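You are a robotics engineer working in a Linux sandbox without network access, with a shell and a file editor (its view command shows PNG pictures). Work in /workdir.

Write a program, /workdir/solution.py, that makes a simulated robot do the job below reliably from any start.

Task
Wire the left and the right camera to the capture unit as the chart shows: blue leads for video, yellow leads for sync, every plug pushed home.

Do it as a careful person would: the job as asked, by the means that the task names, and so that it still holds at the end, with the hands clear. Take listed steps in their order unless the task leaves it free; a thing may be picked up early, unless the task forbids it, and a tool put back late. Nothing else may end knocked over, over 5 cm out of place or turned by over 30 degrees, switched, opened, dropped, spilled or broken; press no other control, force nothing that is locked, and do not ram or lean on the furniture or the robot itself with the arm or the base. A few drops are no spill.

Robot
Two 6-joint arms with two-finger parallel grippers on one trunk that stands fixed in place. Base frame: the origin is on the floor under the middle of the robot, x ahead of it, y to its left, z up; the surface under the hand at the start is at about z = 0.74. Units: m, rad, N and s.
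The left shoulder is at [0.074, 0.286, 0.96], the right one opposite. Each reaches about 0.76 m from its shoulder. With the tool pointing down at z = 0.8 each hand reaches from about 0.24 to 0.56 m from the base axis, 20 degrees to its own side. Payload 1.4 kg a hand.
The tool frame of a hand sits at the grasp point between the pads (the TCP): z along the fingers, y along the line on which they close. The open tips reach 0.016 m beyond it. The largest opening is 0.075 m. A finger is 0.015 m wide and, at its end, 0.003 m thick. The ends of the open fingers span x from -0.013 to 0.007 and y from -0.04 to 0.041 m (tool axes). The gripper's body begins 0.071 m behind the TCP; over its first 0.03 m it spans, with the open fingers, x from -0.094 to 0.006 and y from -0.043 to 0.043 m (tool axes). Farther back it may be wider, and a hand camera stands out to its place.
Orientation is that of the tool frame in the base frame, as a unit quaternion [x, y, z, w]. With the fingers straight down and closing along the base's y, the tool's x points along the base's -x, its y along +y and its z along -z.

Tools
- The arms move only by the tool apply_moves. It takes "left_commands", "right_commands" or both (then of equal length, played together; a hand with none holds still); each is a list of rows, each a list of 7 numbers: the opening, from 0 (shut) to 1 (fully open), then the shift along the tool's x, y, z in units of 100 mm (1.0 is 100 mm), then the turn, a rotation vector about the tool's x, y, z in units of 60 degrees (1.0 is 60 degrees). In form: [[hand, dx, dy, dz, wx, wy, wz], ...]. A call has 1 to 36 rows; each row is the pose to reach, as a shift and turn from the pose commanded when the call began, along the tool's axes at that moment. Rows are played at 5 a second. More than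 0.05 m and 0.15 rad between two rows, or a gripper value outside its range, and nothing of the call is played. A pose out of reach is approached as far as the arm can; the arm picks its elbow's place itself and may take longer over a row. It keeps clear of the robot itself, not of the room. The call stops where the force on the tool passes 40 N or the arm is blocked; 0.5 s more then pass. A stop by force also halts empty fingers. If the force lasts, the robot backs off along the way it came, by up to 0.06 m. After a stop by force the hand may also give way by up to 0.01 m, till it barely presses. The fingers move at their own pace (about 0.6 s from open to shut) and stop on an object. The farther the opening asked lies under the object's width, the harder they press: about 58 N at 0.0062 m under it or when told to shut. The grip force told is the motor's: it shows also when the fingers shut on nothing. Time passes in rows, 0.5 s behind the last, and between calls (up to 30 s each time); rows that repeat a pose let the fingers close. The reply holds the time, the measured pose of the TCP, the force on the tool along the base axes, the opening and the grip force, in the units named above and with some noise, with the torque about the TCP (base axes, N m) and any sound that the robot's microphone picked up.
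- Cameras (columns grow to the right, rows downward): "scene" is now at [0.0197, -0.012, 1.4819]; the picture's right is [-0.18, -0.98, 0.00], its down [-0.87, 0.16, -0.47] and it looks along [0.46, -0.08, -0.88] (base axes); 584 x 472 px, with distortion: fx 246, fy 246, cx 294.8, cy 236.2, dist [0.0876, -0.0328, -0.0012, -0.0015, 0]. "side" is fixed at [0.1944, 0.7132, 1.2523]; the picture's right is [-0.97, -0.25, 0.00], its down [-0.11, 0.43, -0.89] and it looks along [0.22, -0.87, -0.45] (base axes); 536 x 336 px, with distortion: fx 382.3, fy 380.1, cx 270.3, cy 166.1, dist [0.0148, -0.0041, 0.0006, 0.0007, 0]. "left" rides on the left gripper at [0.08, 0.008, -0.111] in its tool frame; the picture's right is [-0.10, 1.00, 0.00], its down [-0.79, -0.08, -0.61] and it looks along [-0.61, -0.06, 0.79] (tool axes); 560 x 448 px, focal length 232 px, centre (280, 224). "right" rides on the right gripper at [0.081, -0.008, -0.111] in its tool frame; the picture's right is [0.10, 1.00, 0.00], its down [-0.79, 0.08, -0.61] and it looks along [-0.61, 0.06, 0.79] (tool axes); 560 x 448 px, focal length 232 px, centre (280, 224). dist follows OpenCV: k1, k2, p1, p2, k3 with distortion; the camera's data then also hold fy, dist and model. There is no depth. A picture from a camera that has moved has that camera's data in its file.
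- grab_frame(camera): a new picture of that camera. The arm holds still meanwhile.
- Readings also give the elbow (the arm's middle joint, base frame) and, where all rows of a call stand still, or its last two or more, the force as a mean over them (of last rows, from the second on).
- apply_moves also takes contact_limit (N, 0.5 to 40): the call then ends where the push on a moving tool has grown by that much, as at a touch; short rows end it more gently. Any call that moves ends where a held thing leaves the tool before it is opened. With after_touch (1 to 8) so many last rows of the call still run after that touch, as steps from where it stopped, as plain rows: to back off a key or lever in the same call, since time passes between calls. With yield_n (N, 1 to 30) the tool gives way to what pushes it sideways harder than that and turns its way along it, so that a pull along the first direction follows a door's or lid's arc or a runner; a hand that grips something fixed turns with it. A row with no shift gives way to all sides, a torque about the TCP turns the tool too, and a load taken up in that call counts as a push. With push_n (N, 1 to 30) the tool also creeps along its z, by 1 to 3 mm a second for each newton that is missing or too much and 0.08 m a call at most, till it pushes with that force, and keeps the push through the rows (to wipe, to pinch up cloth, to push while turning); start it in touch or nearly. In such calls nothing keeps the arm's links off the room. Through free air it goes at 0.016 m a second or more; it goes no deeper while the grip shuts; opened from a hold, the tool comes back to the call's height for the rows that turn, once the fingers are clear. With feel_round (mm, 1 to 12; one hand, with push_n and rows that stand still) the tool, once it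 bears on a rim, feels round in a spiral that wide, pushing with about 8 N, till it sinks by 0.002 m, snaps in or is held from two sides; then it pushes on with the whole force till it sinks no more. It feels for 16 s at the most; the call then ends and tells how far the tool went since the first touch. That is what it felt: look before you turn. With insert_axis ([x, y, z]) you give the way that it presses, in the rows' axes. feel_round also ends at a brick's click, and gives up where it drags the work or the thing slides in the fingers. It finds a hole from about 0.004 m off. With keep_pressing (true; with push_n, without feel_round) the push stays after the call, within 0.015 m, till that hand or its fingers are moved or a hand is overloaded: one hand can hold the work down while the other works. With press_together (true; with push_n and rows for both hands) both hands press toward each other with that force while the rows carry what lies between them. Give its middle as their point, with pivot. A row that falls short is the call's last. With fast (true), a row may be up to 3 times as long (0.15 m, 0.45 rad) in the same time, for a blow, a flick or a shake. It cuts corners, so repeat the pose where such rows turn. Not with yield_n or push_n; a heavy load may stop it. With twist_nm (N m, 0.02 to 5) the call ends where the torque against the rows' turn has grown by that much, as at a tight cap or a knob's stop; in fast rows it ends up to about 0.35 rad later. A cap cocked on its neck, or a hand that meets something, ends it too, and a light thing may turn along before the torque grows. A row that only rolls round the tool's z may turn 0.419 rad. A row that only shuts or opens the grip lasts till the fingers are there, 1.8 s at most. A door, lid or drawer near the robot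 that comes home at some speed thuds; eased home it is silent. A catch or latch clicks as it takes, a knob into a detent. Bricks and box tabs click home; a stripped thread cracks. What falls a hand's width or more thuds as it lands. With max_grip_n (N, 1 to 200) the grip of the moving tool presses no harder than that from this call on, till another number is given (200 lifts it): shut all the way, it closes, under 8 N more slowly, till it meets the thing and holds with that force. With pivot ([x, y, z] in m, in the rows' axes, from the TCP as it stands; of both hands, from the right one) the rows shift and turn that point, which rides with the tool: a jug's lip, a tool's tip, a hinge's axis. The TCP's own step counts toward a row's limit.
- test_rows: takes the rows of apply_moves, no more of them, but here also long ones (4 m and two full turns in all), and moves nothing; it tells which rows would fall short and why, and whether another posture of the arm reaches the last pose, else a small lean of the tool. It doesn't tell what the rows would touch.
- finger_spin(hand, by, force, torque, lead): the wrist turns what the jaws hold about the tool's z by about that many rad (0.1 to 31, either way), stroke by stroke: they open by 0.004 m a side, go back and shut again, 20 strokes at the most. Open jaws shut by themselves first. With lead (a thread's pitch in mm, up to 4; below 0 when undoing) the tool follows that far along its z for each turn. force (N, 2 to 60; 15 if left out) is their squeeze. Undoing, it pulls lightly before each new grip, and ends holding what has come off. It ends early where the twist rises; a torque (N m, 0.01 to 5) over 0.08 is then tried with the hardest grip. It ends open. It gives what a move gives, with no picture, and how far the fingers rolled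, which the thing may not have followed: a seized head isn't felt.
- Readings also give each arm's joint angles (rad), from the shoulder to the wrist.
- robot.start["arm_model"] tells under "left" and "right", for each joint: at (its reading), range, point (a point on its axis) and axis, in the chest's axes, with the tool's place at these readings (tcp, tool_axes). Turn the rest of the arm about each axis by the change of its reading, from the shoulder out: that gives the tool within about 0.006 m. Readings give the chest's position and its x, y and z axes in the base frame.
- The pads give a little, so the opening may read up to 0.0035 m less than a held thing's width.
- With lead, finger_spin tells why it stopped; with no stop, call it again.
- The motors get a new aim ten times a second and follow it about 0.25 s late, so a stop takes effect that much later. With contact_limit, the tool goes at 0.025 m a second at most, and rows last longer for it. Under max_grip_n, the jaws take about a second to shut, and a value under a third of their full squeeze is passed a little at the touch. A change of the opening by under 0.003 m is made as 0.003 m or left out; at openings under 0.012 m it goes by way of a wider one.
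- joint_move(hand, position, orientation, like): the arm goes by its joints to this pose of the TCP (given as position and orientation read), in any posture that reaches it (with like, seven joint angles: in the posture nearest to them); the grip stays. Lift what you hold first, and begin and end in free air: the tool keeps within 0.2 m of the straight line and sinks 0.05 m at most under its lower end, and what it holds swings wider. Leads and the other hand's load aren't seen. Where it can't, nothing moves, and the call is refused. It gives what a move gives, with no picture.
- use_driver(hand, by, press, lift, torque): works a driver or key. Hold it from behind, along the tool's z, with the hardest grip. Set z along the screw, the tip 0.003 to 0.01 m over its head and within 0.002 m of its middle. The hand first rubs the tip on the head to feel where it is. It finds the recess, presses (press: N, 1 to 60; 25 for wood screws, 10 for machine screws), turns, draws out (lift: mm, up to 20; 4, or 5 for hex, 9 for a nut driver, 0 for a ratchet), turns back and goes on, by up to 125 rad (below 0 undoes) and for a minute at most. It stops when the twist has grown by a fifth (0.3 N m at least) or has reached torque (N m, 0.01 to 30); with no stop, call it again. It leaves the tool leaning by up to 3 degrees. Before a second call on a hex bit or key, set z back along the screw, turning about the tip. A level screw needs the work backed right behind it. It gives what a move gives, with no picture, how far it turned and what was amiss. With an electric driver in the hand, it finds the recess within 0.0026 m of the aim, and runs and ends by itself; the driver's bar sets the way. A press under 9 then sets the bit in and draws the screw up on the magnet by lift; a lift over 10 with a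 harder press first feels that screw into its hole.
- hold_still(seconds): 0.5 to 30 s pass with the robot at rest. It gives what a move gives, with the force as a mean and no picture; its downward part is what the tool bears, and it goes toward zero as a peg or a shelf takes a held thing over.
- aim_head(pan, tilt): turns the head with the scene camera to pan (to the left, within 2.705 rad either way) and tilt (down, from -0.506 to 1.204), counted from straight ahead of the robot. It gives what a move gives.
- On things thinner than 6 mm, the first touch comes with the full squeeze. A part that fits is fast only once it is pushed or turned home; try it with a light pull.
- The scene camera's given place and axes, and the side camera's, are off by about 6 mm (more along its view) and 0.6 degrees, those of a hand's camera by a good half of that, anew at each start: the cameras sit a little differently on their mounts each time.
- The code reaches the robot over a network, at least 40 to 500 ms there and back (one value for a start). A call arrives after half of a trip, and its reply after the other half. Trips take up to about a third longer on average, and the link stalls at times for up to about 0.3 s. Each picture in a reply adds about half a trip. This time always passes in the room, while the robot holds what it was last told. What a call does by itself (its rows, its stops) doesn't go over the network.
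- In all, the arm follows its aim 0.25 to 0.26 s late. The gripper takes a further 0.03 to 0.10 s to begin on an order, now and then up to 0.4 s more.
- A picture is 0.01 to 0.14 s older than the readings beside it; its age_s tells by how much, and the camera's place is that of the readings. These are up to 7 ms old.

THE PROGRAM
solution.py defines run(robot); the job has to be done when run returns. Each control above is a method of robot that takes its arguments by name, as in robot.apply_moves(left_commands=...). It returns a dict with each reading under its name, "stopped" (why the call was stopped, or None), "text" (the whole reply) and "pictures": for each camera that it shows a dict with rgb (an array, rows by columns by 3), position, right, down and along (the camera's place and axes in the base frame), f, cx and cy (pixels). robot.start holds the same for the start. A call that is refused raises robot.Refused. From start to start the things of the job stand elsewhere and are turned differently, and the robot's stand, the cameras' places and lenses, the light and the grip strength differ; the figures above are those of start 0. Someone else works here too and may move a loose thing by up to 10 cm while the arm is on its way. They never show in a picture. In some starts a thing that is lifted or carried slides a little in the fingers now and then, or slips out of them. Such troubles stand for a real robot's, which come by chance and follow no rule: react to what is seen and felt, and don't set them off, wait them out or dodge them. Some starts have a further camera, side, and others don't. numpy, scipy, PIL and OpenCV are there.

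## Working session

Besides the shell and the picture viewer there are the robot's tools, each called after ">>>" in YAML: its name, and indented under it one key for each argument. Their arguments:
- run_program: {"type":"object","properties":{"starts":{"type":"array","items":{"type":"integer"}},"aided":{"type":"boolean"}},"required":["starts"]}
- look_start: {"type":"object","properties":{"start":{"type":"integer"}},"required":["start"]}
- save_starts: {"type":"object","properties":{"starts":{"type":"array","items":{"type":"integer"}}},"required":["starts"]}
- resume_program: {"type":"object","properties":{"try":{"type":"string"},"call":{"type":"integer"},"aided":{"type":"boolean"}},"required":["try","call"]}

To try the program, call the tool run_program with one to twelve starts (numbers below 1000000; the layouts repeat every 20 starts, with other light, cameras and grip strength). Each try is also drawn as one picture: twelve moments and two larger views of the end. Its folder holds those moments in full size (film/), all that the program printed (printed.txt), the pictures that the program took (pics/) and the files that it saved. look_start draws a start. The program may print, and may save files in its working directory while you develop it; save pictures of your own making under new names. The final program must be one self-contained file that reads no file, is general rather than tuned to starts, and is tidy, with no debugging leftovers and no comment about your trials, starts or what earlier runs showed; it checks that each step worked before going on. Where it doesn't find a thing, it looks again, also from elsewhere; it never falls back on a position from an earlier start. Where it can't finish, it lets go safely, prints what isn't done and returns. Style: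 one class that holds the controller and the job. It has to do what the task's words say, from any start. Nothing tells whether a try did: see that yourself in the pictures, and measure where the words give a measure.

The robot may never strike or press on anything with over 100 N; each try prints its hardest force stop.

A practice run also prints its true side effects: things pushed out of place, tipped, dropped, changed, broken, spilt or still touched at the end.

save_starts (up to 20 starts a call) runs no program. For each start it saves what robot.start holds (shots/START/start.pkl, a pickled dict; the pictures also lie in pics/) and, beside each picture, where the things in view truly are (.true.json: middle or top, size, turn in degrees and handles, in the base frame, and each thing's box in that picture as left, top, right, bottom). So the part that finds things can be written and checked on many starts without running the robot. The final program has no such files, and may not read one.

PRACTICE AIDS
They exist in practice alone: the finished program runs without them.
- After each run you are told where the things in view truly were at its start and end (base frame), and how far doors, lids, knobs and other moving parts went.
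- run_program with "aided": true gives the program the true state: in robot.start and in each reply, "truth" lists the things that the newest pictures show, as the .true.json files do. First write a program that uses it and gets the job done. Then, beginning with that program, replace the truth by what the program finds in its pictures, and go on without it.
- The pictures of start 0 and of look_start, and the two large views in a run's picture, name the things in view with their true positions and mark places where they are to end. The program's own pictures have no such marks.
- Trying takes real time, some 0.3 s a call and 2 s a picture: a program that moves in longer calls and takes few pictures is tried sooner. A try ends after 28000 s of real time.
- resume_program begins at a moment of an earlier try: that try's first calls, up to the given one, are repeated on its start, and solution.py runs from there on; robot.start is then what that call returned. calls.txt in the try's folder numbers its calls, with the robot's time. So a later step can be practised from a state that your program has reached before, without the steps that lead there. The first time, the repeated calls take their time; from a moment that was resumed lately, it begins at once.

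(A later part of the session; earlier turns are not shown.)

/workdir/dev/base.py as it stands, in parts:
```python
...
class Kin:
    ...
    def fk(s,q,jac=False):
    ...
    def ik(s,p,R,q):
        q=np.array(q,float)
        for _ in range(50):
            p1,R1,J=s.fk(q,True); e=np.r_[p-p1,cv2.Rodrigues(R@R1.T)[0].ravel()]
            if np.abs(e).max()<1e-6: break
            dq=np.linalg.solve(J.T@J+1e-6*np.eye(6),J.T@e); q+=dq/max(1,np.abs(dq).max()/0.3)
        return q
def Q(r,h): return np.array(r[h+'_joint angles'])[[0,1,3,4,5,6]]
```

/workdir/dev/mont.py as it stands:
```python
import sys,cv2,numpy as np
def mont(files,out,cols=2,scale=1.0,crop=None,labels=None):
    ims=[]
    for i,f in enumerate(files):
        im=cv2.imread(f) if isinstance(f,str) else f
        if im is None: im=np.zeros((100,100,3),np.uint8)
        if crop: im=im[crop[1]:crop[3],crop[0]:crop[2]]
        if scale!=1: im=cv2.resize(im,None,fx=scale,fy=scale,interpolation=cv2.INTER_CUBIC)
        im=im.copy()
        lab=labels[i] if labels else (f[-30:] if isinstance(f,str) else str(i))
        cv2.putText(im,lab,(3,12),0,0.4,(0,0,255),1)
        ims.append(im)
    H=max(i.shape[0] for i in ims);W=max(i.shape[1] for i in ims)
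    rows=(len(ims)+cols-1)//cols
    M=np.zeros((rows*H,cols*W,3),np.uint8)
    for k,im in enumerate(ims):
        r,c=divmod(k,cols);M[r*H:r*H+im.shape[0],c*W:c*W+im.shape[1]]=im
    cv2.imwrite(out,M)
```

```bash
cd /workdir/dev; head -30 ../runs/003_start0/printed.txt | cut -c1-200| grep -v '^\(left\|right\|chest\)_' | head -12; cat > a1.py <<'E'
from base import *
st=pickle.load(open('../shots/0/start.pkl','rb'))
log=pickle.load(open('../runs/003_start0/log.pkl','rb'))
K={h:Kin(st,h) for h in('left','right')}
np.set_printoptions(precision=1,suppress=True,linewidth=220,formatter={'float':'{:6.1f}'.format})
h='right';k=K[h]
for i,e in enumerate(log):
    if len(e)<4 or h not in e[3] or i>90: continue
    r=e[2];p,R=e[3][h];q=Q(r,h)
    pf,Rf,J=k.fk(q,True);pr=np.array(r[h+'_position'])
    qc=k.ik(p,R,q)
    tau=J.T@np.r_[r[h+'_contact_force'],r[h+'_torque']]
    print('%3d'%i,(p-[0.42,-0.12,0.82])*1000,(pr-[0.42,-0.12,0.82])*1000,'fk',(pf-pr)*1000,'qc-q',(qc-q)*1000,'tau',tau*10)
E
python3 a1.py
```

```text
joint_move 0.8s t 1.2 stopped None []
time: 1.2
chest position: [-0.0, 0.0001, 0.96]
chest axes: [[1.0, 0.0, 0.0], [0.0, 1.0, 0.0], [0.0, 0.0, 1.0]]
head pan, tilt: [-0.18, 1.086]
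joint_move 1.2s t 2.4 stopped None []
apply_moves 1.0s t 3.8 stopped None []
apply_moves 0.6s t 4.7 stopped None []
apply_moves 0.8s t 5.6 stopped None []
apply_moves 1.3s t 6.6 stopped None []
apply_moves 0.6s t 7.5 stopped None []
apply_moves 0.7s t 8.4 stopped None []
  1 [   0.0    0.0   80.0] [ -14.9   -2.5   81.2] fk [   0.2   -0.3    0.1] qc-q [   2.2    8.7   12.9  -78.6   41.5   30.4] tau [  -0.6   -6.2  -10.1   -4.5    0.5   -0.2]
  2 [   0.0    0.0    0.0] [  -5.0    0.0    5.9] fk [   0.1    0.1    0.1] qc-q [  -0.8   16.9   11.3  -46.2   15.5   10.4] tau [   4.3   -7.0   -3.3    0.7   -2.1    0.4]
  3 [   2.0    0.0    0.0] [   0.0    2.5    7.7] fk [   0.1    0.5    0.1] qc-q [  -3.5   22.3    3.2  -19.1   14.2    7.9] tau [   5.1   -4.1   -1.0    1.2   -2.1    0.3]
  4 [   4.0    0.0    0.0] [  -0.6    2.1    5.8] fk [  -0.1   -0.6   -0.5] qc-q [  -4.2   22.6   -6.9  -17.0   13.0    5.4] tau [   1.8   -0.0    5.8    4.7   -0.8   -0.5]
  5 [   8.0    0.0    0.0] [  -0.7    0.5    3.1] fk [  -0.0    0.5    0.1] qc-q [  -8.5   26.4  -21.3  -12.6   10.6    2.5] tau [   0.9    2.8   13.6    9.5   -0.5   -1.0]
  6 [  12.0    0.0    0.0] [   3.4    0.8    3.0] fk [   0.2    0.0    0.2] qc-q [  -7.7   28.2  -25.8   -6.0    9.3   -2.3] tau [  -0.6    5.0   17.8   11.7    0.1   -1.5]
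  7 [  14.0    0.0    0.0] [   6.6    2.0    3.0] fk [   0.1    0.1    0.0] qc-q [  -9.3   24.6  -22.2   -3.6    8.1   -4.6] tau [   4.2    0.9   13.5    9.7   -1.7   -0.6]
  8 [  15.0    0.0    0.0] [   7.5    1.7    3.0] fk [   0.1   -0.1    0.2] qc-q [  -8.6   26.3  -24.4   -2.4    7.5   -5.8] tau [  -0.7    2.4   12.7    8.4    0.2   -0.5]
  9 [  16.0    0.0    0.0] [   8.9    2.3    3.4] fk [  -0.2   -0.0   -0.4] qc-q [  -9.9   25.0  -23.6   -1.2    7.0   -7.0] tau [   0.7    2.3   14.4    9.9   -0.5   -0.6]
 10 [  12.0    0.0    0.0] [   9.0    2.5    3.5] fk [   0.7    0.1    0.9] qc-q [  -4.7   16.2   -4.8   -6.0    8.3   -2.3] tau [   3.2   -6.0    0.5    2.6   -1.0   -0.1]
 11 [   8.0    0.0    0.0] [   8.7    3.1    3.9] fk [   0.2    0.1    0.4] qc-q [  -1.5    5.4   11.7  -12.6   10.6    0.5] tau [   1.6   -6.1   -7.8   -3.5   -1.1    0.2]
 12 [   4.0    0.0    0.0] [   4.7    2.2    1.0] fk [   0.1    0.1    0.2] qc-q [   0.8   -5.4   17.1  -17.0   13.0    5.4] tau [   2.4   -4.9   -9.5   -5.3   -1.2    0.4]
 13 [   0.0    0.0    0.0] [  -0.8    0.1   -3.2] fk [   0.2    0.1    0.3] qc-q [   4.2  -16.1   18.3  -21.2   15.5   10.4] tau [  -0.4   -3.1  -12.0   -7.3   -0.2    0.1]
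 14 [  -4.0    0.0    0.0] [  -5.9   -1.5   -6.6] fk [  -0.2   -0.2    0.2] qc-q [   6.7  -24.8   18.3  -25.3   15.9   10.5] tau [  -3.9   -1.4  -10.9   -7.1    1.1   -0.5]
 15 [  -8.0    0.0    0.0] [ -11.8   -3.1  -10.5] fk [  -0.2   -0.4   -0.1] qc-q [   8.4  -35.4   18.1  -29.2   16.4   12.7] tau [   3.0   -5.4  -20.0  -12.4   -1.8    0.5]
 16 [  -9.0    0.0    0.0] [ -13.2   -3.5  -11.3] fk [  -0.4    0.0   -0.4] qc-q [   7.8  -37.0   15.0  -25.1   17.1   12.1] tau [  -1.2   -0.1  -13.1   -8.9    0.1   -0.1]
 17 [ -10.0    0.0    0.0] [ -13.4   -3.4  -11.2] fk [  -0.2    0.0   -0.2] qc-q [   9.2  -37.7   17.0  -24.0   17.7   11.4] tau [  -4.7   -2.6  -16.7  -11.0    1.5   -0.1]
 18 [  -6.0    0.0    0.0] [ -13.9   -3.8  -11.0] fk [   0.2    0.4    0.1] qc-q [   3.5  -25.1    0.2  -20.2   15.2    6.1] tau [   1.0    3.1   -2.3   -2.3   -0.9   -0.1]
 19 [  -2.0    0.0    0.0] [ -13.4   -4.2  -11.1] fk [   0.1    0.0    0.2] qc-q [  -0.0  -14.4  -15.7  -16.3   12.7    3.0] tau [  -1.1    6.3    9.8    5.4    0.0   -0.6]
 20 [   2.0    0.0    0.0] [  -8.2   -2.7   -7.8] fk [   0.7    0.0    0.7] qc-q [  -1.5   -3.7  -17.8  -10.1   10.2   -2.1] tau [  -2.0    4.0   10.7    6.7    0.6   -0.8]
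 21 [   6.0    0.0    0.0] [  -0.8    0.9   -2.2] fk [   0.3   -0.1   -0.0] qc-q [  -5.9    5.0  -13.0   -5.8    7.8   -5.0] tau [  -1.2    3.1   12.5    8.3    0.2   -0.7]
 22 [   0.0    0.0    0.0] [  -1.3    1.9   -2.0] fk [   0.5    0.2    0.5] qc-q [  -0.8   -9.1   11.3  -12.2   11.5    0.4] tau [   1.2   -6.2   -7.0   -3.0   -0.7    0.2]
 23 [   0.0    2.0    0.0] [  -1.8    2.8   -2.1] fk [   0.6   -0.0    0.6] qc-q [   2.0   -5.8    6.1   -9.2   13.6    4.8] tau [   0.4   -1.9   -1.3   -0.1   -0.2   -0.3]
 24 [   0.0    4.0    0.0] [  -2.0    3.2   -2.0] fk [   0.0    0.1    0.4] qc-q [   4.7   -2.5    0.9   -8.2   15.7    9.2] tau [   0.5   -2.8   -4.6   -2.4   -0.2    0.0]
 25 [   0.0    8.0    0.0] [  -2.7    5.1   -2.0] fk [  -0.3   -0.3   -0.3] qc-q [   9.1    2.1   -9.6   -2.1   17.9   14.0] tau [  -2.2    1.6    5.8    3.8    0.8   -1.3]
 26 [   0.0   12.0    0.0] [  -4.2    8.2   -1.9] fk [  -0.1    0.3   -0.1] qc-q [   8.5    8.9  -19.4    4.2   19.0   14.6] tau [  -4.5    5.0   12.9    8.0    1.6   -1.4]
 27 [   0.0   14.0    0.0] [  -3.6   10.2   -0.9] fk [   0.2    0.1    0.1] qc-q [   9.1   12.3  -20.9    7.3   17.1   13.9] tau [  -4.3    2.9   10.2    6.3    1.9   -1.4]
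 28 [   0.0   15.0    0.0] [  -3.6   10.9   -0.6] fk [   0.5    0.5    0.3] qc-q [   9.4   14.0  -21.6    8.9   17.1   14.0] tau [   0.0    7.3   15.8    8.9   -0.9   -0.8]
 29 [   0.0   16.0    0.0] [  -1.4   12.9    1.3] fk [   0.6   -0.0    0.4] qc-q [  10.7   15.8  -17.4   10.5   16.1   14.2] tau [  -3.4    4.6   12.6    7.4    1.0   -1.6]
 30 [   0.0   12.0    0.0] [  -1.0   12.4    1.5] fk [   0.2    0.5    0.2] qc-q [   1.5    8.9   -6.4    4.2   12.0    5.6] tau [  -1.1   -2.8   -0.0    0.7    0.3   -0.1]
 31 [   0.0    8.0    0.0] [  -0.2   11.3    1.5] fk [   0.3   -0.2    0.2] qc-q [  -2.9    2.1    4.4   -2.1    7.9   -3.0] tau [   0.7    2.2    3.5    1.6   -0.4   -0.1]
 32 [   0.0    4.0    0.0] [   0.8    9.2    1.4] fk [  -0.5   -0.1   -0.3] qc-q [  -7.3   -4.5   12.9   -8.2    5.7   -9.8] tau [   4.2   -1.0   -5.6   -3.9   -2.4    1.0]
 33 [   0.0    0.0    0.0] [   0.8    6.0    0.7] fk [  -0.1   -0.2   -0.5] qc-q [  -9.8  -11.1   19.3  -12.2    1.5  -13.6] tau [   7.2   -4.6  -10.0   -5.8   -3.0    1.5]
 34 [   0.0   -4.0    0.0] [  -1.1   -0.3   -2.2] fk [   0.0   -0.4   -0.2] qc-q [  -8.4  -15.5   17.4  -18.1   -2.9  -13.4] tau [   3.0   -5.7  -14.5   -8.7   -1.2    1.4]
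 35 [   0.0   -8.0    0.0] [  -3.1   -6.1   -5.2] fk [   0.1    0.4    0.1] qc-q [ -10.2  -21.8   17.4  -23.9   -7.3  -15.4] tau [   2.5   -2.5  -14.6   -9.7   -1.2    1.2]
 36 [   0.0   -9.0    0.0] [  -3.0   -7.6   -5.5] fk [   0.0   -0.1   -0.1] qc-q [  -8.6  -23.4   17.8  -25.3   -8.4  -14.6] tau [   0.9   -4.0  -13.3   -7.9   -0.5    1.4]
 37 [   0.0  -10.0    0.0] [  -3.0   -8.6   -5.5] fk [   0.4    0.0   -0.1] qc-q [  -9.1  -25.0   20.3  -26.7   -9.5  -12.9] tau [   7.5   -6.8  -17.7  -10.3   -3.0    2.0]
 38 [   0.0   -6.0    0.0] [  -3.7   -7.6   -5.8] fk [  -0.3    0.2   -0.3] qc-q [  -3.3  -18.7    8.4  -21.0   -5.0   -5.9] tau [  -0.8    1.5   -6.1   -4.5   -0.0   -0.0]
 39 [   0.0   -2.0    0.0] [  -4.2   -6.5   -6.0] fk [  -0.3    0.1   -0.1] qc-q [   3.4  -12.3   -1.6  -15.2   -0.7    3.0] tau [   1.5    1.3   -0.3   -0.3   -0.7   -0.1]
 40 [   0.0    2.0    0.0] [  -5.2   -4.3   -6.0] fk [   0.3    0.5    0.4] qc-q [   7.0   -5.8   -9.9   -9.2    3.6    9.8] tau [  -4.5    4.7    4.7    2.3    1.8   -0.8]
 41 [   0.0    6.0    0.0] [  -5.9   -0.6   -5.7] fk [   0.4   -0.0    0.7] qc-q [   8.4    0.8  -18.3   -3.2    5.8   13.6] tau [   1.0    5.0    9.8    5.5   -0.8   -0.3]
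 42 [   0.0    0.0    0.0] [  -5.4   -1.8   -5.3] fk [   0.3    0.4    0.2] qc-q [  -2.8   -9.1   -2.7  -12.2    1.5    0.4] tau [   3.1    6.3    4.5    1.3   -2.0    0.5]
 43 [   0.0    0.0    2.0] [  -5.2   -2.1   -5.2] fk [   0.5    0.0    0.1] qc-q [  -0.8  -13.7   -5.6   -4.8    1.5    0.4] tau [   2.7    0.2   -0.3   -0.3   -1.4    0.5]
 44 [   0.0    0.0    4.0] [  -5.0   -2.3   -5.0] fk [  -0.2   -0.0   -0.2] qc-q [  -0.8  -18.2   -8.5    0.7    1.5    0.4] tau [   1.3    4.3    2.4    0.1   -1.0    0.4]
 45 [   0.0    0.0    8.0] [  -4.8   -2.0   -4.5] fk [   0.2    0.0    0.3] qc-q [  -0.8  -25.1  -13.5   15.6    1.5    0.4] tau [  -2.3    7.7    4.0   -0.2    0.6   -0.0]
 46 [   0.0    0.0   12.0] [  -5.8   -2.6   -4.4] fk [  -0.2   -0.2   -0.2] qc-q [  -0.8  -33.8  -19.8   23.6    1.5    0.4] tau [  -0.0   13.4   11.4    3.2   -1.0    0.4]
 47 [   0.0    0.0   14.0] [  -6.3   -2.6   -3.3] fk [  -0.4    0.3   -0.1] qc-q [  -2.8  -35.1  -21.0   24.0    1.5    0.4] tau [   3.3    8.5    6.4    1.3   -2.1    0.5]
 48 [   0.0    0.0   15.0] [  -6.2   -3.0   -2.1] fk [   0.2    0.2    0.4] qc-q [  -0.8  -33.2  -20.6   23.8    1.5    0.4] tau [  -0.5   13.8    9.9    2.1   -0.8    0.3]
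 49 [   0.0    0.0   16.0] [  -5.8   -3.0   -0.9] fk [  -0.4    0.1   -0.2] qc-q [  -0.8  -34.3  -20.3   22.5    1.5    0.4] tau [  -0.3    7.7    6.4    1.5   -0.1   -0.2]
 50 [   0.0    0.0   12.0] [  -5.7   -3.1   -1.0] fk [  -0.2    0.3    0.2] qc-q [  -0.8  -25.8  -12.8    7.6    1.5    0.4] tau [   0.4   11.0    8.9    2.6   -1.1    0.2]
 51 [   0.0    0.0    8.0] [  -5.6   -3.1   -1.1] fk [  -0.4    0.3   -0.2] qc-q [  -0.8  -18.1   -7.5   -5.4    1.5    0.4] tau [   1.2    7.0    6.3    2.2   -0.9    0.3]
 52 [   0.0    0.0    4.0] [  -5.6   -3.1   -1.3] fk [  -0.4    0.3   -0.0] qc-q [  -0.8   -9.2   -1.5  -20.3    1.5    0.4] tau [   4.8    3.4    1.4    0.2   -2.5    0.3]
 53 [   0.0    0.0    0.0] [  -4.6   -2.7   -1.1] fk [  -0.3    0.5    0.1] qc-q [  -0.8   -0.1    4.3  -30.2    1.5    0.4] tau [   0.7    1.4   -0.3   -0.1   -0.6    0.0]
 54 [   0.0    0.0   -4.0] [  -2.4   -0.7   -0.7] fk [   0.0   -0.0   -0.1] qc-q [  -0.8    7.2    9.8  -31.1    1.5    0.4] tau [   1.3   -9.1   -6.6   -1.1    0.2    0.1]
 55 [   0.0    0.0   -8.0] [   0.2    1.3    0.1] fk [   0.3    0.6    0.2] qc-q [  -2.8   16.7   15.1  -29.9    1.5   -1.6] tau [  -1.5   -9.5   -8.1   -2.2    1.1   -0.3]
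 56 [   0.0    0.0   -9.0] [   2.0    1.6    0.2] fk [  -0.8   -0.3   -0.0] qc-q [  -0.8   19.1   14.4  -28.6    1.5    0.4] tau [   1.7   -3.3   -1.5    0.6   -0.5   -0.0]
 57 [   0.0    0.0  -10.0] [   2.5    1.8    0.2] fk [  -0.5   -0.0    0.2] qc-q [  -0.8   21.5   15.7  -28.3    1.5    0.4] tau [  -1.0   -7.5   -5.8   -1.2    0.6   -0.0]
 58 [   0.0    0.0   -6.0] [   2.5    1.8    0.4] fk [  -0.5   -0.0    0.0] qc-q [  -0.8   11.9   10.5  -13.5    1.5    0.4] tau [  -0.5   -3.7   -4.5   -1.6    0.4   -0.1]
 59 [   0.0    0.0   -2.0] [   2.3    1.9    0.5] fk [  -0.7   -0.3   -0.2] qc-q [  -0.8    2.5    5.1   -0.7    1.5    0.4] tau [   1.4   -2.5   -4.1   -2.0   -0.5    0.2]
 60 [   0.0    0.0    2.0] [   1.9    1.9    1.1] fk [   0.6    0.2    0.5] qc-q [  -0.8   -4.7    1.4   14.2    1.5    0.4] tau [   3.1    5.9    5.4    1.7   -1.4    0.4]
 61 [   0.0    0.0    6.0] [   1.1    1.6    0.8] fk [   0.4   -0.1    0.5] qc-q [  -0.8  -13.7   -4.5   24.1    1.5    0.4] tau [  -2.6   -0.5   -1.8   -1.6    1.2    0.1]
 62 [   0.0    0.0    0.0] [   0.8    1.3    0.4] fk [   0.1   -0.2    0.3] qc-q [  -0.8   -0.1    2.3    1.8    1.5    0.4] tau [   1.0   -3.8   -5.3   -2.7   -0.1    0.1]
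 64 [  -8.7 -227.3   70.4] [ -11.4 -230.5   56.2] fk [  -0.3    0.1   -0.2] qc-q [   3.1  -34.5  -14.8   22.8  -17.9   -9.4] tau [   1.4   11.9   11.0    2.3    0.3    0.8]
 67 [ -17.0 -199.2  -10.7] [ -17.1 -200.4   -4.7] fk [   0.1    0.1    0.3] qc-q [  10.4   17.3    8.2  -23.9   21.1   23.9] tau [  -0.4   -1.4   -1.7   -0.0   -0.4   -0.4]
 70 [ -28.5 -162.7   12.2] [ -30.8 -168.3    6.1] fk [  -0.3    0.2   -0.1] qc-q [   7.0  -26.3   12.3  -17.0  -22.8  -17.5] tau [  -2.5   -4.1  -12.7   -7.5    1.3   -0.2]
 73 [ -37.5 -198.1    4.1] [ -37.2 -197.6    5.7] fk [  -0.4   -0.1   -0.3] qc-q [  -8.3   19.8  -23.1   28.0  -16.9  -16.9] tau [   2.3    3.8   11.4    6.7   -0.7    1.5]
 76 [ -50.8 -103.4   67.9] [ -55.3 -103.5   55.8] fk [   0.1    0.3    0.3] qc-q [   4.6  -20.9  -23.1   25.5   23.1   20.2] tau [  -1.7    3.8    1.7   -1.4    0.4   -0.3]
 79 [ -56.4 -128.2  -13.5] [ -68.1 -130.3  -13.3] fk [   0.1    0.1   -0.2] qc-q [  -8.9   19.5  -24.3  -21.6  -20.9  -21.0] tau [  -0.4    4.9   11.4    7.2    0.6   -0.4]
 82 [ -60.1 -211.9   43.9] [ -63.3 -210.9   33.6] fk [   0.6    0.4   -0.0] qc-q [ -11.9  -22.9  -18.6   26.6  -21.4  -24.2] tau [   4.0    5.3    4.1   -0.5   -2.0    1.1]
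 85 [ -40.0 -103.5   16.8] [ -39.5 -106.8   23.1] fk [   0.1   -0.2    0.2] qc-q [   4.2   17.2   10.5  -24.9  -17.5  -18.7] tau [   0.3   -5.4   -1.2    2.5    0.2    0.4]
 88 [ -48.5  -75.9   50.8] [ -53.5  -76.6   37.2] fk [  -0.3    0.1   -0.0] qc-q [   3.3  -24.6  -26.7   31.4   19.8   19.8] tau [  -0.0    6.3    3.8   -1.0   -0.6   -0.2]
```

```bash
cd /workdir/dev; python3 -c "
from mont import *
import glob
fs=sorted(glob.glob('../runs/003_start0/pics/*.png'))[4:]
print(len(fs))
mont([cv2.rotate(cv2.imread(f),cv2.ROTATE_180) for f in fs[:30]],'../view/a.png',cols=5,scale=0.6,crop=(0,80,560,400),labels=[f[-13:] for f in fs])
"
```

```text
52
```

View /workdir/view/a.png

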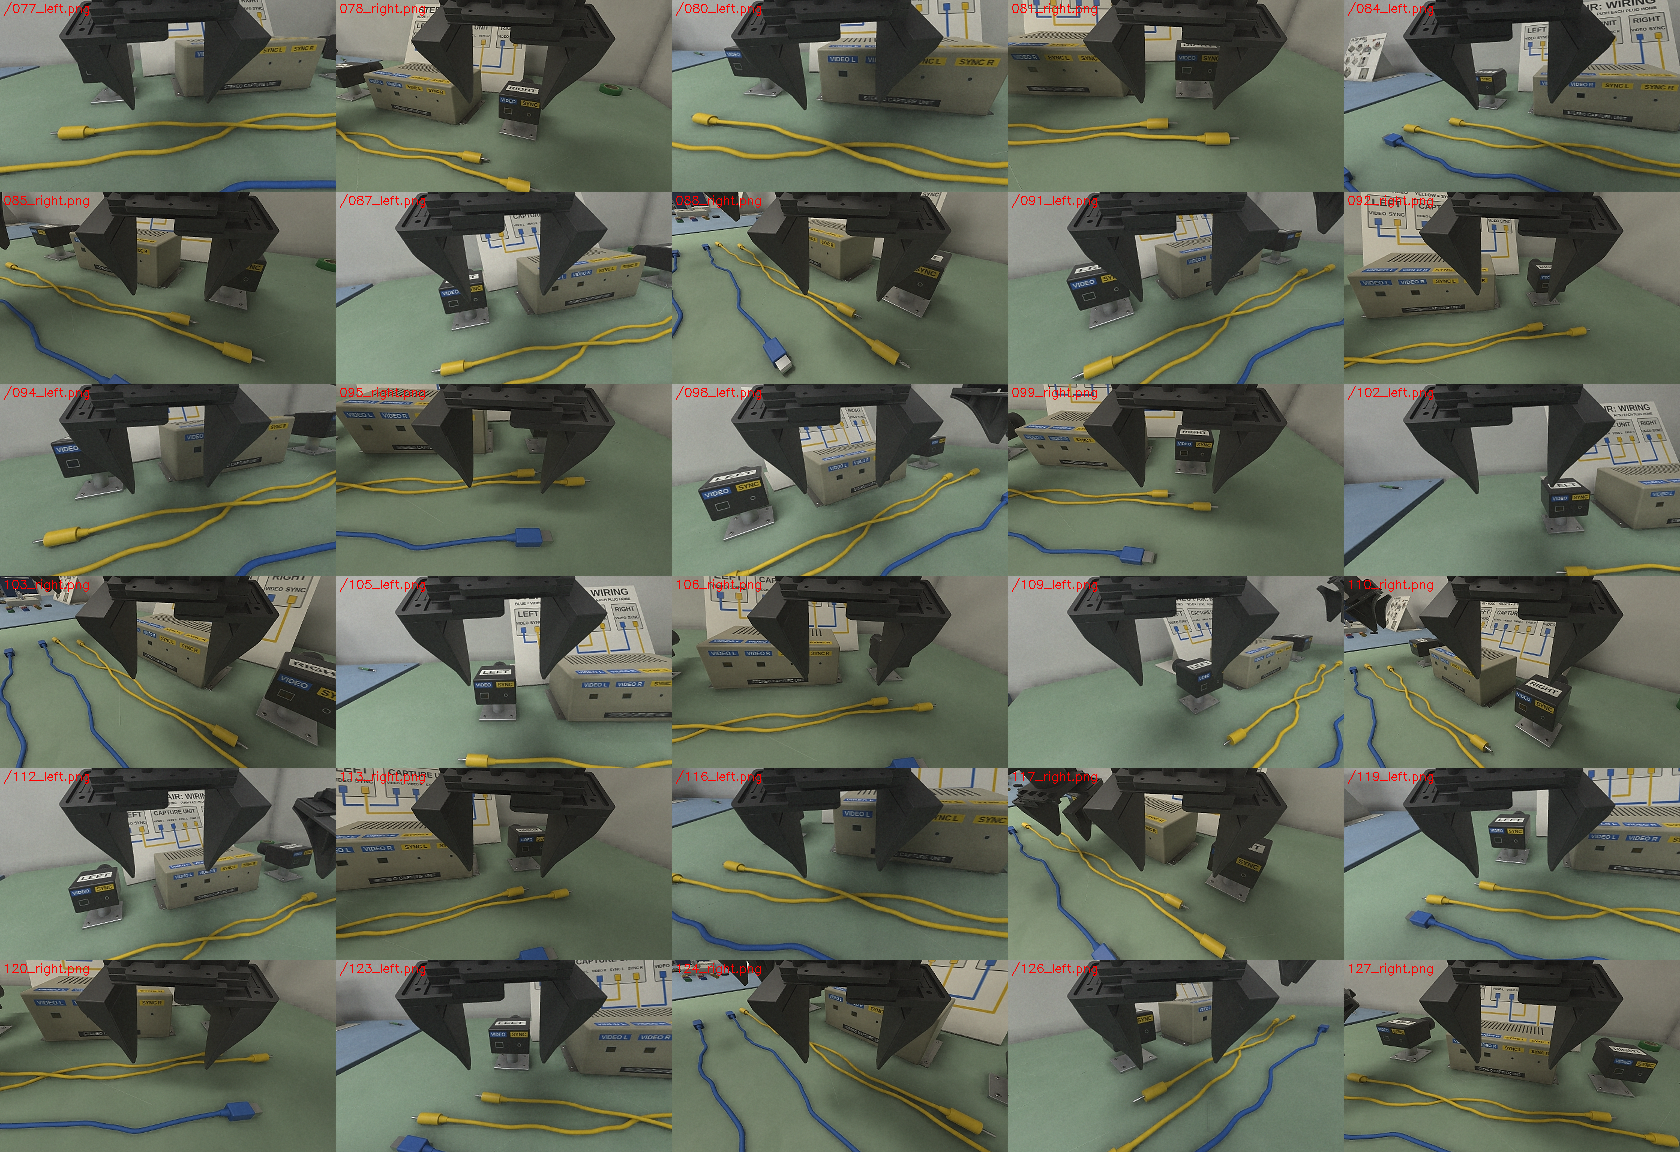

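```bash
cd /workdir/dev; cat > vis0.py <<'E'
import json,glob,cv2,numpy as np,pickle
from scipy.spatial.transform import Rotation as Rot
from scipy.optimize import least_squares
np.set_printoptions(precision=4,suppress=True,linewidth=200)
def load(f):
    d=json.load(open(f[:-4]+'.json')); d['rgb']=cv2.imread(f)[:,:,::-1].copy()
    d['R']=Rot.from_matrix(np.array([d['right'],d['down'],d['along']]).T).as_matrix(); d['p']=np.array(d['position']); d['name']=f
    return d
def proj(d,P,R=None,p=None):
    R=d['R'] if R is None else R; p=d['p'] if p is None else p
    c=(np.asarray(P)-p)@R
    return c[...,:2]/c[...,2:]*d['f']+[d['cx']-.5,d['cy']-.5]
E
cat > a2.py <<'E'
from vis0 import *
D={k:load(f'../runs/002_start0/pics/{k}.png') for k in['003_right','006_right','008_left','010_right','014_right']}
obs={'003_right':dict(VL=(347,384),VR=(406,392),SL=(465,400),SR=(528,409),LV=(158,354),LS=(194,358),RV=(713,428),RS=(762,435)),
'006_right':dict(VR=(386,276),SL=(477,287),LS=(57,230)),'008_left':dict(LV=(421,298),LS=(483,293),VL=(714,282),VR=(795,276)),
'010_right':dict(VR=(70,251),SL=(153,257),RV=(495,270)),'014_right':dict(RV=(104,240),RS=(157,232))}
names=['VL','VR','SL','SR','LV','LS','RV','RS']
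def res(x):
    P=x[:24].reshape(8,3);r=[]
    for i,(k,o) in enumerate(obs.items()):
        d=D[k];e=x[24+6*i:30+6*i];R=Rot.from_rotvec(e[3:]).as_matrix()@d['R']
        for n,(u,v) in o.items(): r+=list(proj(d,P[names.index(n)],R,d['p']+e[:3])-[559-u/1.5,447-v/1.5])
        r+=list(e[:3]/0.004)+list(e[3:]/0.04)
    r+=list((P[1:4,2]-P[0,2])*1000)+list((P[5:,2]-P[4,2])*1000)+list((P[0]-2*P[1]+P[2])*1000)+list((P[3]-2*P[2]+P[1])*1000)
    return np.array(r)
s=least_squares(res,np.r_[np.tile([.55,0,.78],8),np.zeros(30)])
print(s.x[:24].reshape(8,3),s.x[24:].reshape(-1,6),s.cost)
P=s.x[:24].reshape(8,3)
def rect(d,e,o,yaw,w,z0,z1,sc=5000):
    R=Rot.from_rotvec(e[3:]).as_matrix()@d['R'];ey=np.array([-np.sin(yaw),np.cos(yaw),0])
    Y,Z=np.meshgrid(np.arange(w,-w,-1/sc),np.arange(z1,z0,-1/sc))
    uv=proj(d,o+Y[...,None]*ey+Z[...,None]*[0,0,1],R,d['p']+e[:3]).astype(np.float32)
    im=cv2.remap(d['rgb'][:,:,::-1].copy(),uv[...,0],uv[...,1],cv2.INTER_CUBIC);im=(255*(im/255)**.7).astype(np.uint8)
    for y in np.arange(-.12,.121,.01): cv2.line(im,(int((w-y)*sc),0),(int((w-y)*sc),20 if abs(y)<1e-6 else 8),(0,0,255))
    for z in np.arange(-.12,.121,.01): cv2.line(im,(0,int((z1-z)*sc)),(20 if abs(z)<1e-6 else 8,int((z1-z)*sc)),(0,0,255))
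    return im
E=s.x[24:].reshape(-1,6)
def yw(a,b): v=a-b; return np.arctan2(-v[0],v[1])
print(np.degrees([yw(P[0],P[3]),yw(P[4],P[5]),yw(P[6],P[7])]))
from mont import mont
a=rect(D['003_right'],E[0],P[:4].mean(0),yw(P[0],P[3]),.12,-.05,.05)
b=rect(D['010_right'],E[3],P[:4].mean(0),yw(P[0],P[3]),.12,-.05,.05)
c=np.hstack([rect(D['008_left'],E[2],P[4:6].mean(0),yw(P[4],P[5]),.06,-.05,.05),rect(D['014_right'],E[4],P[6:].mean(0),yw(P[6],P[7]),.06,-.05,.05)])
mont([a,b,c],'../view/a.png',cols=1)
E
python3 a2.py
```

```text
[[ 0.4845 -0.0321  0.7991]
 [ 0.4836 -0.0838  0.799 ]
 [ 0.4827 -0.1355  0.7989]
 [ 0.4818 -0.1872  0.7988]
 [ 0.4879  0.1458  0.8042]
 [ 0.4868  0.1096  0.8044]
 [ 0.4783 -0.3293  0.8042]
 [ 0.4777 -0.3649  0.8044]] [[-0.0005 -0.0016 -0.0004 -0.0371  0.019   0.0046]
 [ 0.0002 -0.0007 -0.0005 -0.0293  0.0089  0.0004]
 [ 0.0015  0.0008  0.001   0.0151 -0.0285  0.0274]
 [-0.0014  0.001  -0.0002  0.006   0.0095  0.0188]
 [ 0.0002  0.0006  0.0001  0.0124 -0.0026  0.0034]] 2.711600145884119
[-0.9969 -1.7917 -0.9522]
```

View /workdir/view/a.png

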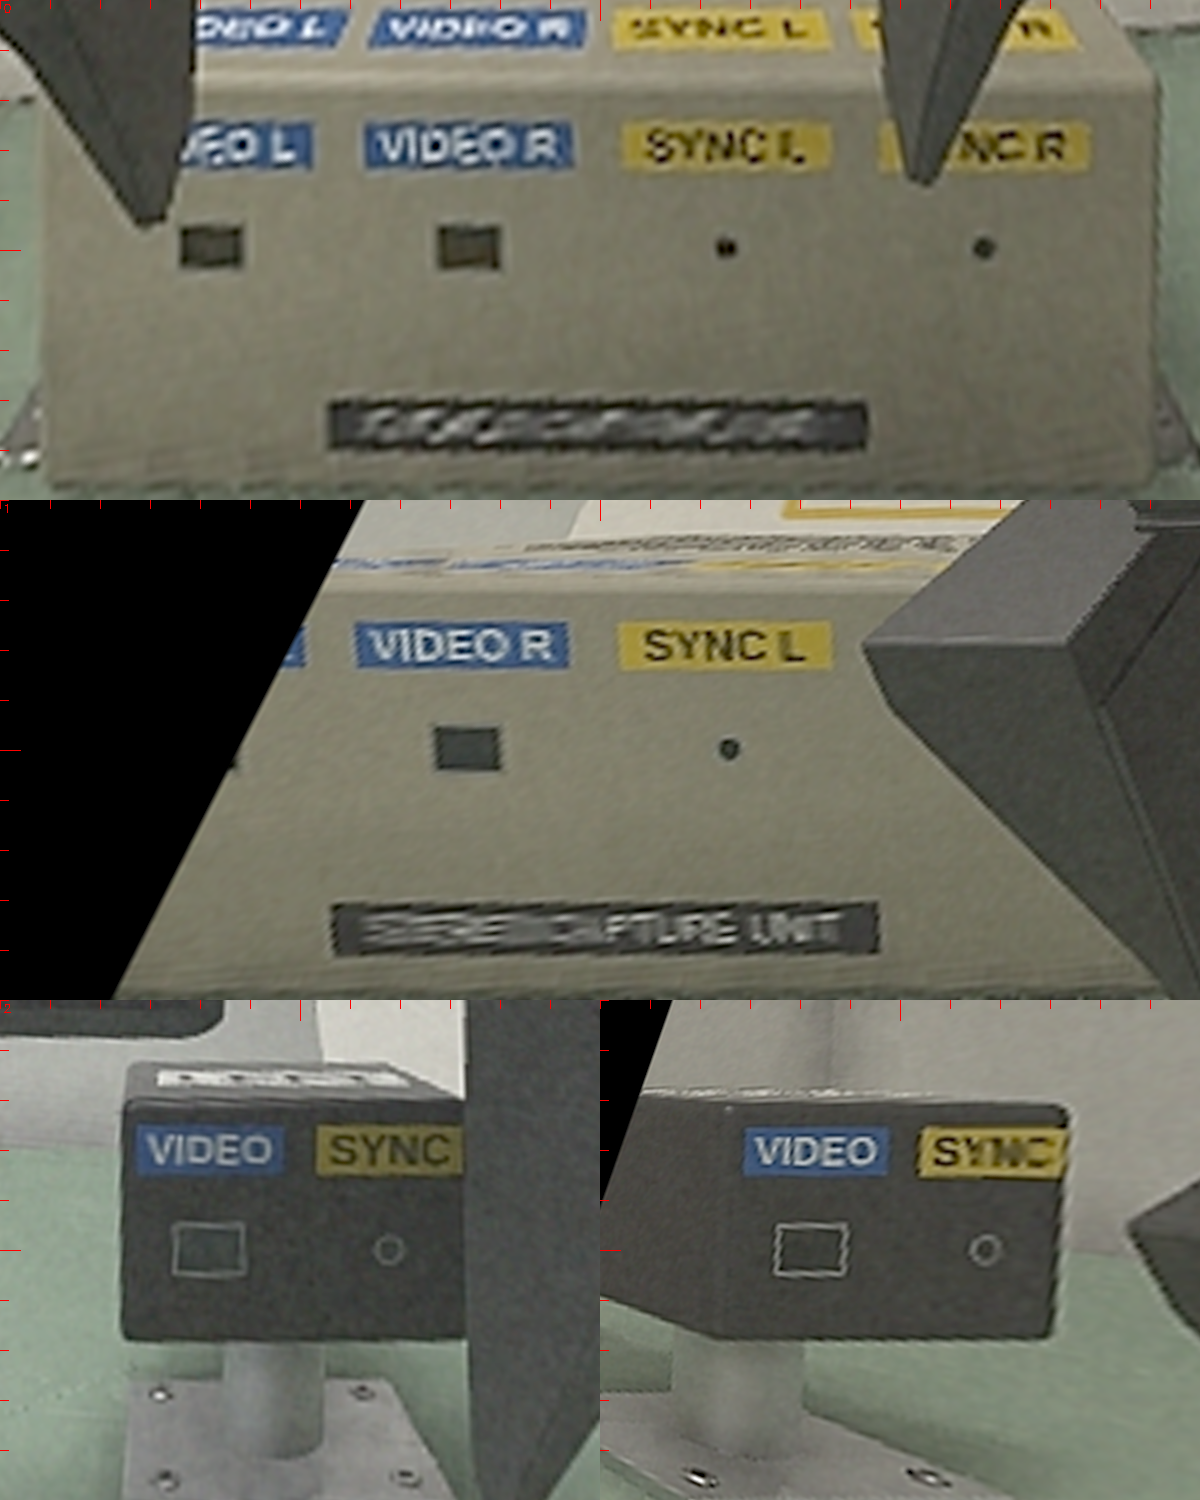

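```bash
cd /workdir/dev; cat >> a2.py <<'E'
def rect2(d,e,o,z,sc=4000,w=.125):
    R=Rot.from_rotvec(e[3:]).as_matrix()@d['R']
    Y,X=np.meshgrid(np.arange(w,-w,-1/sc),np.arange(.13,-.02,-1/sc))
    uv=proj(d,o+np.stack([X,Y-0.017*X,X*0+z],-1)+Y[...,None]*[0.017,0,0],R,d['p']+e[:3]).astype(np.float32)
    im=cv2.remap(d['rgb'][:,:,::-1].copy(),uv[...,0],uv[...,1],cv2.INTER_CUBIC);im=(255*(im/255)**.7).astype(np.uint8)
    for y in np.arange(-.12,.121,.01): cv2.line(im,(int((w-y)*sc),0),(int((w-y)*sc),20 if abs(y)<1e-6 else 8),(0,0,255))
    for x in np.arange(-.12,.131,.01): cv2.line(im,(0,int((.13-x)*sc)),(20 if abs(x)<1e-6 else 8,int((.13-x)*sc)),(0,0,255))
    return im
a=np.hstack([rect2(D['003_right'],E[0],P[:4].mean(0),.032),rect2(D['003_right'],E[0],P[6:].mean(0),.030,w=.06)])
b=np.hstack([rect2(D['003_right'],E[0],P[4:6].mean(0),.030,w=.06),rect2(D['008_left'],E[2],P[4:6].mean(0),-.050,w=.06),rect2(D['014_right'],E[4],P[6:].mean(0),-.050,w=.06)])
mont([a,b],'../view/a.png',cols=1)
E
python3 a2.py >/dev/null
```

```text
(no output)
```

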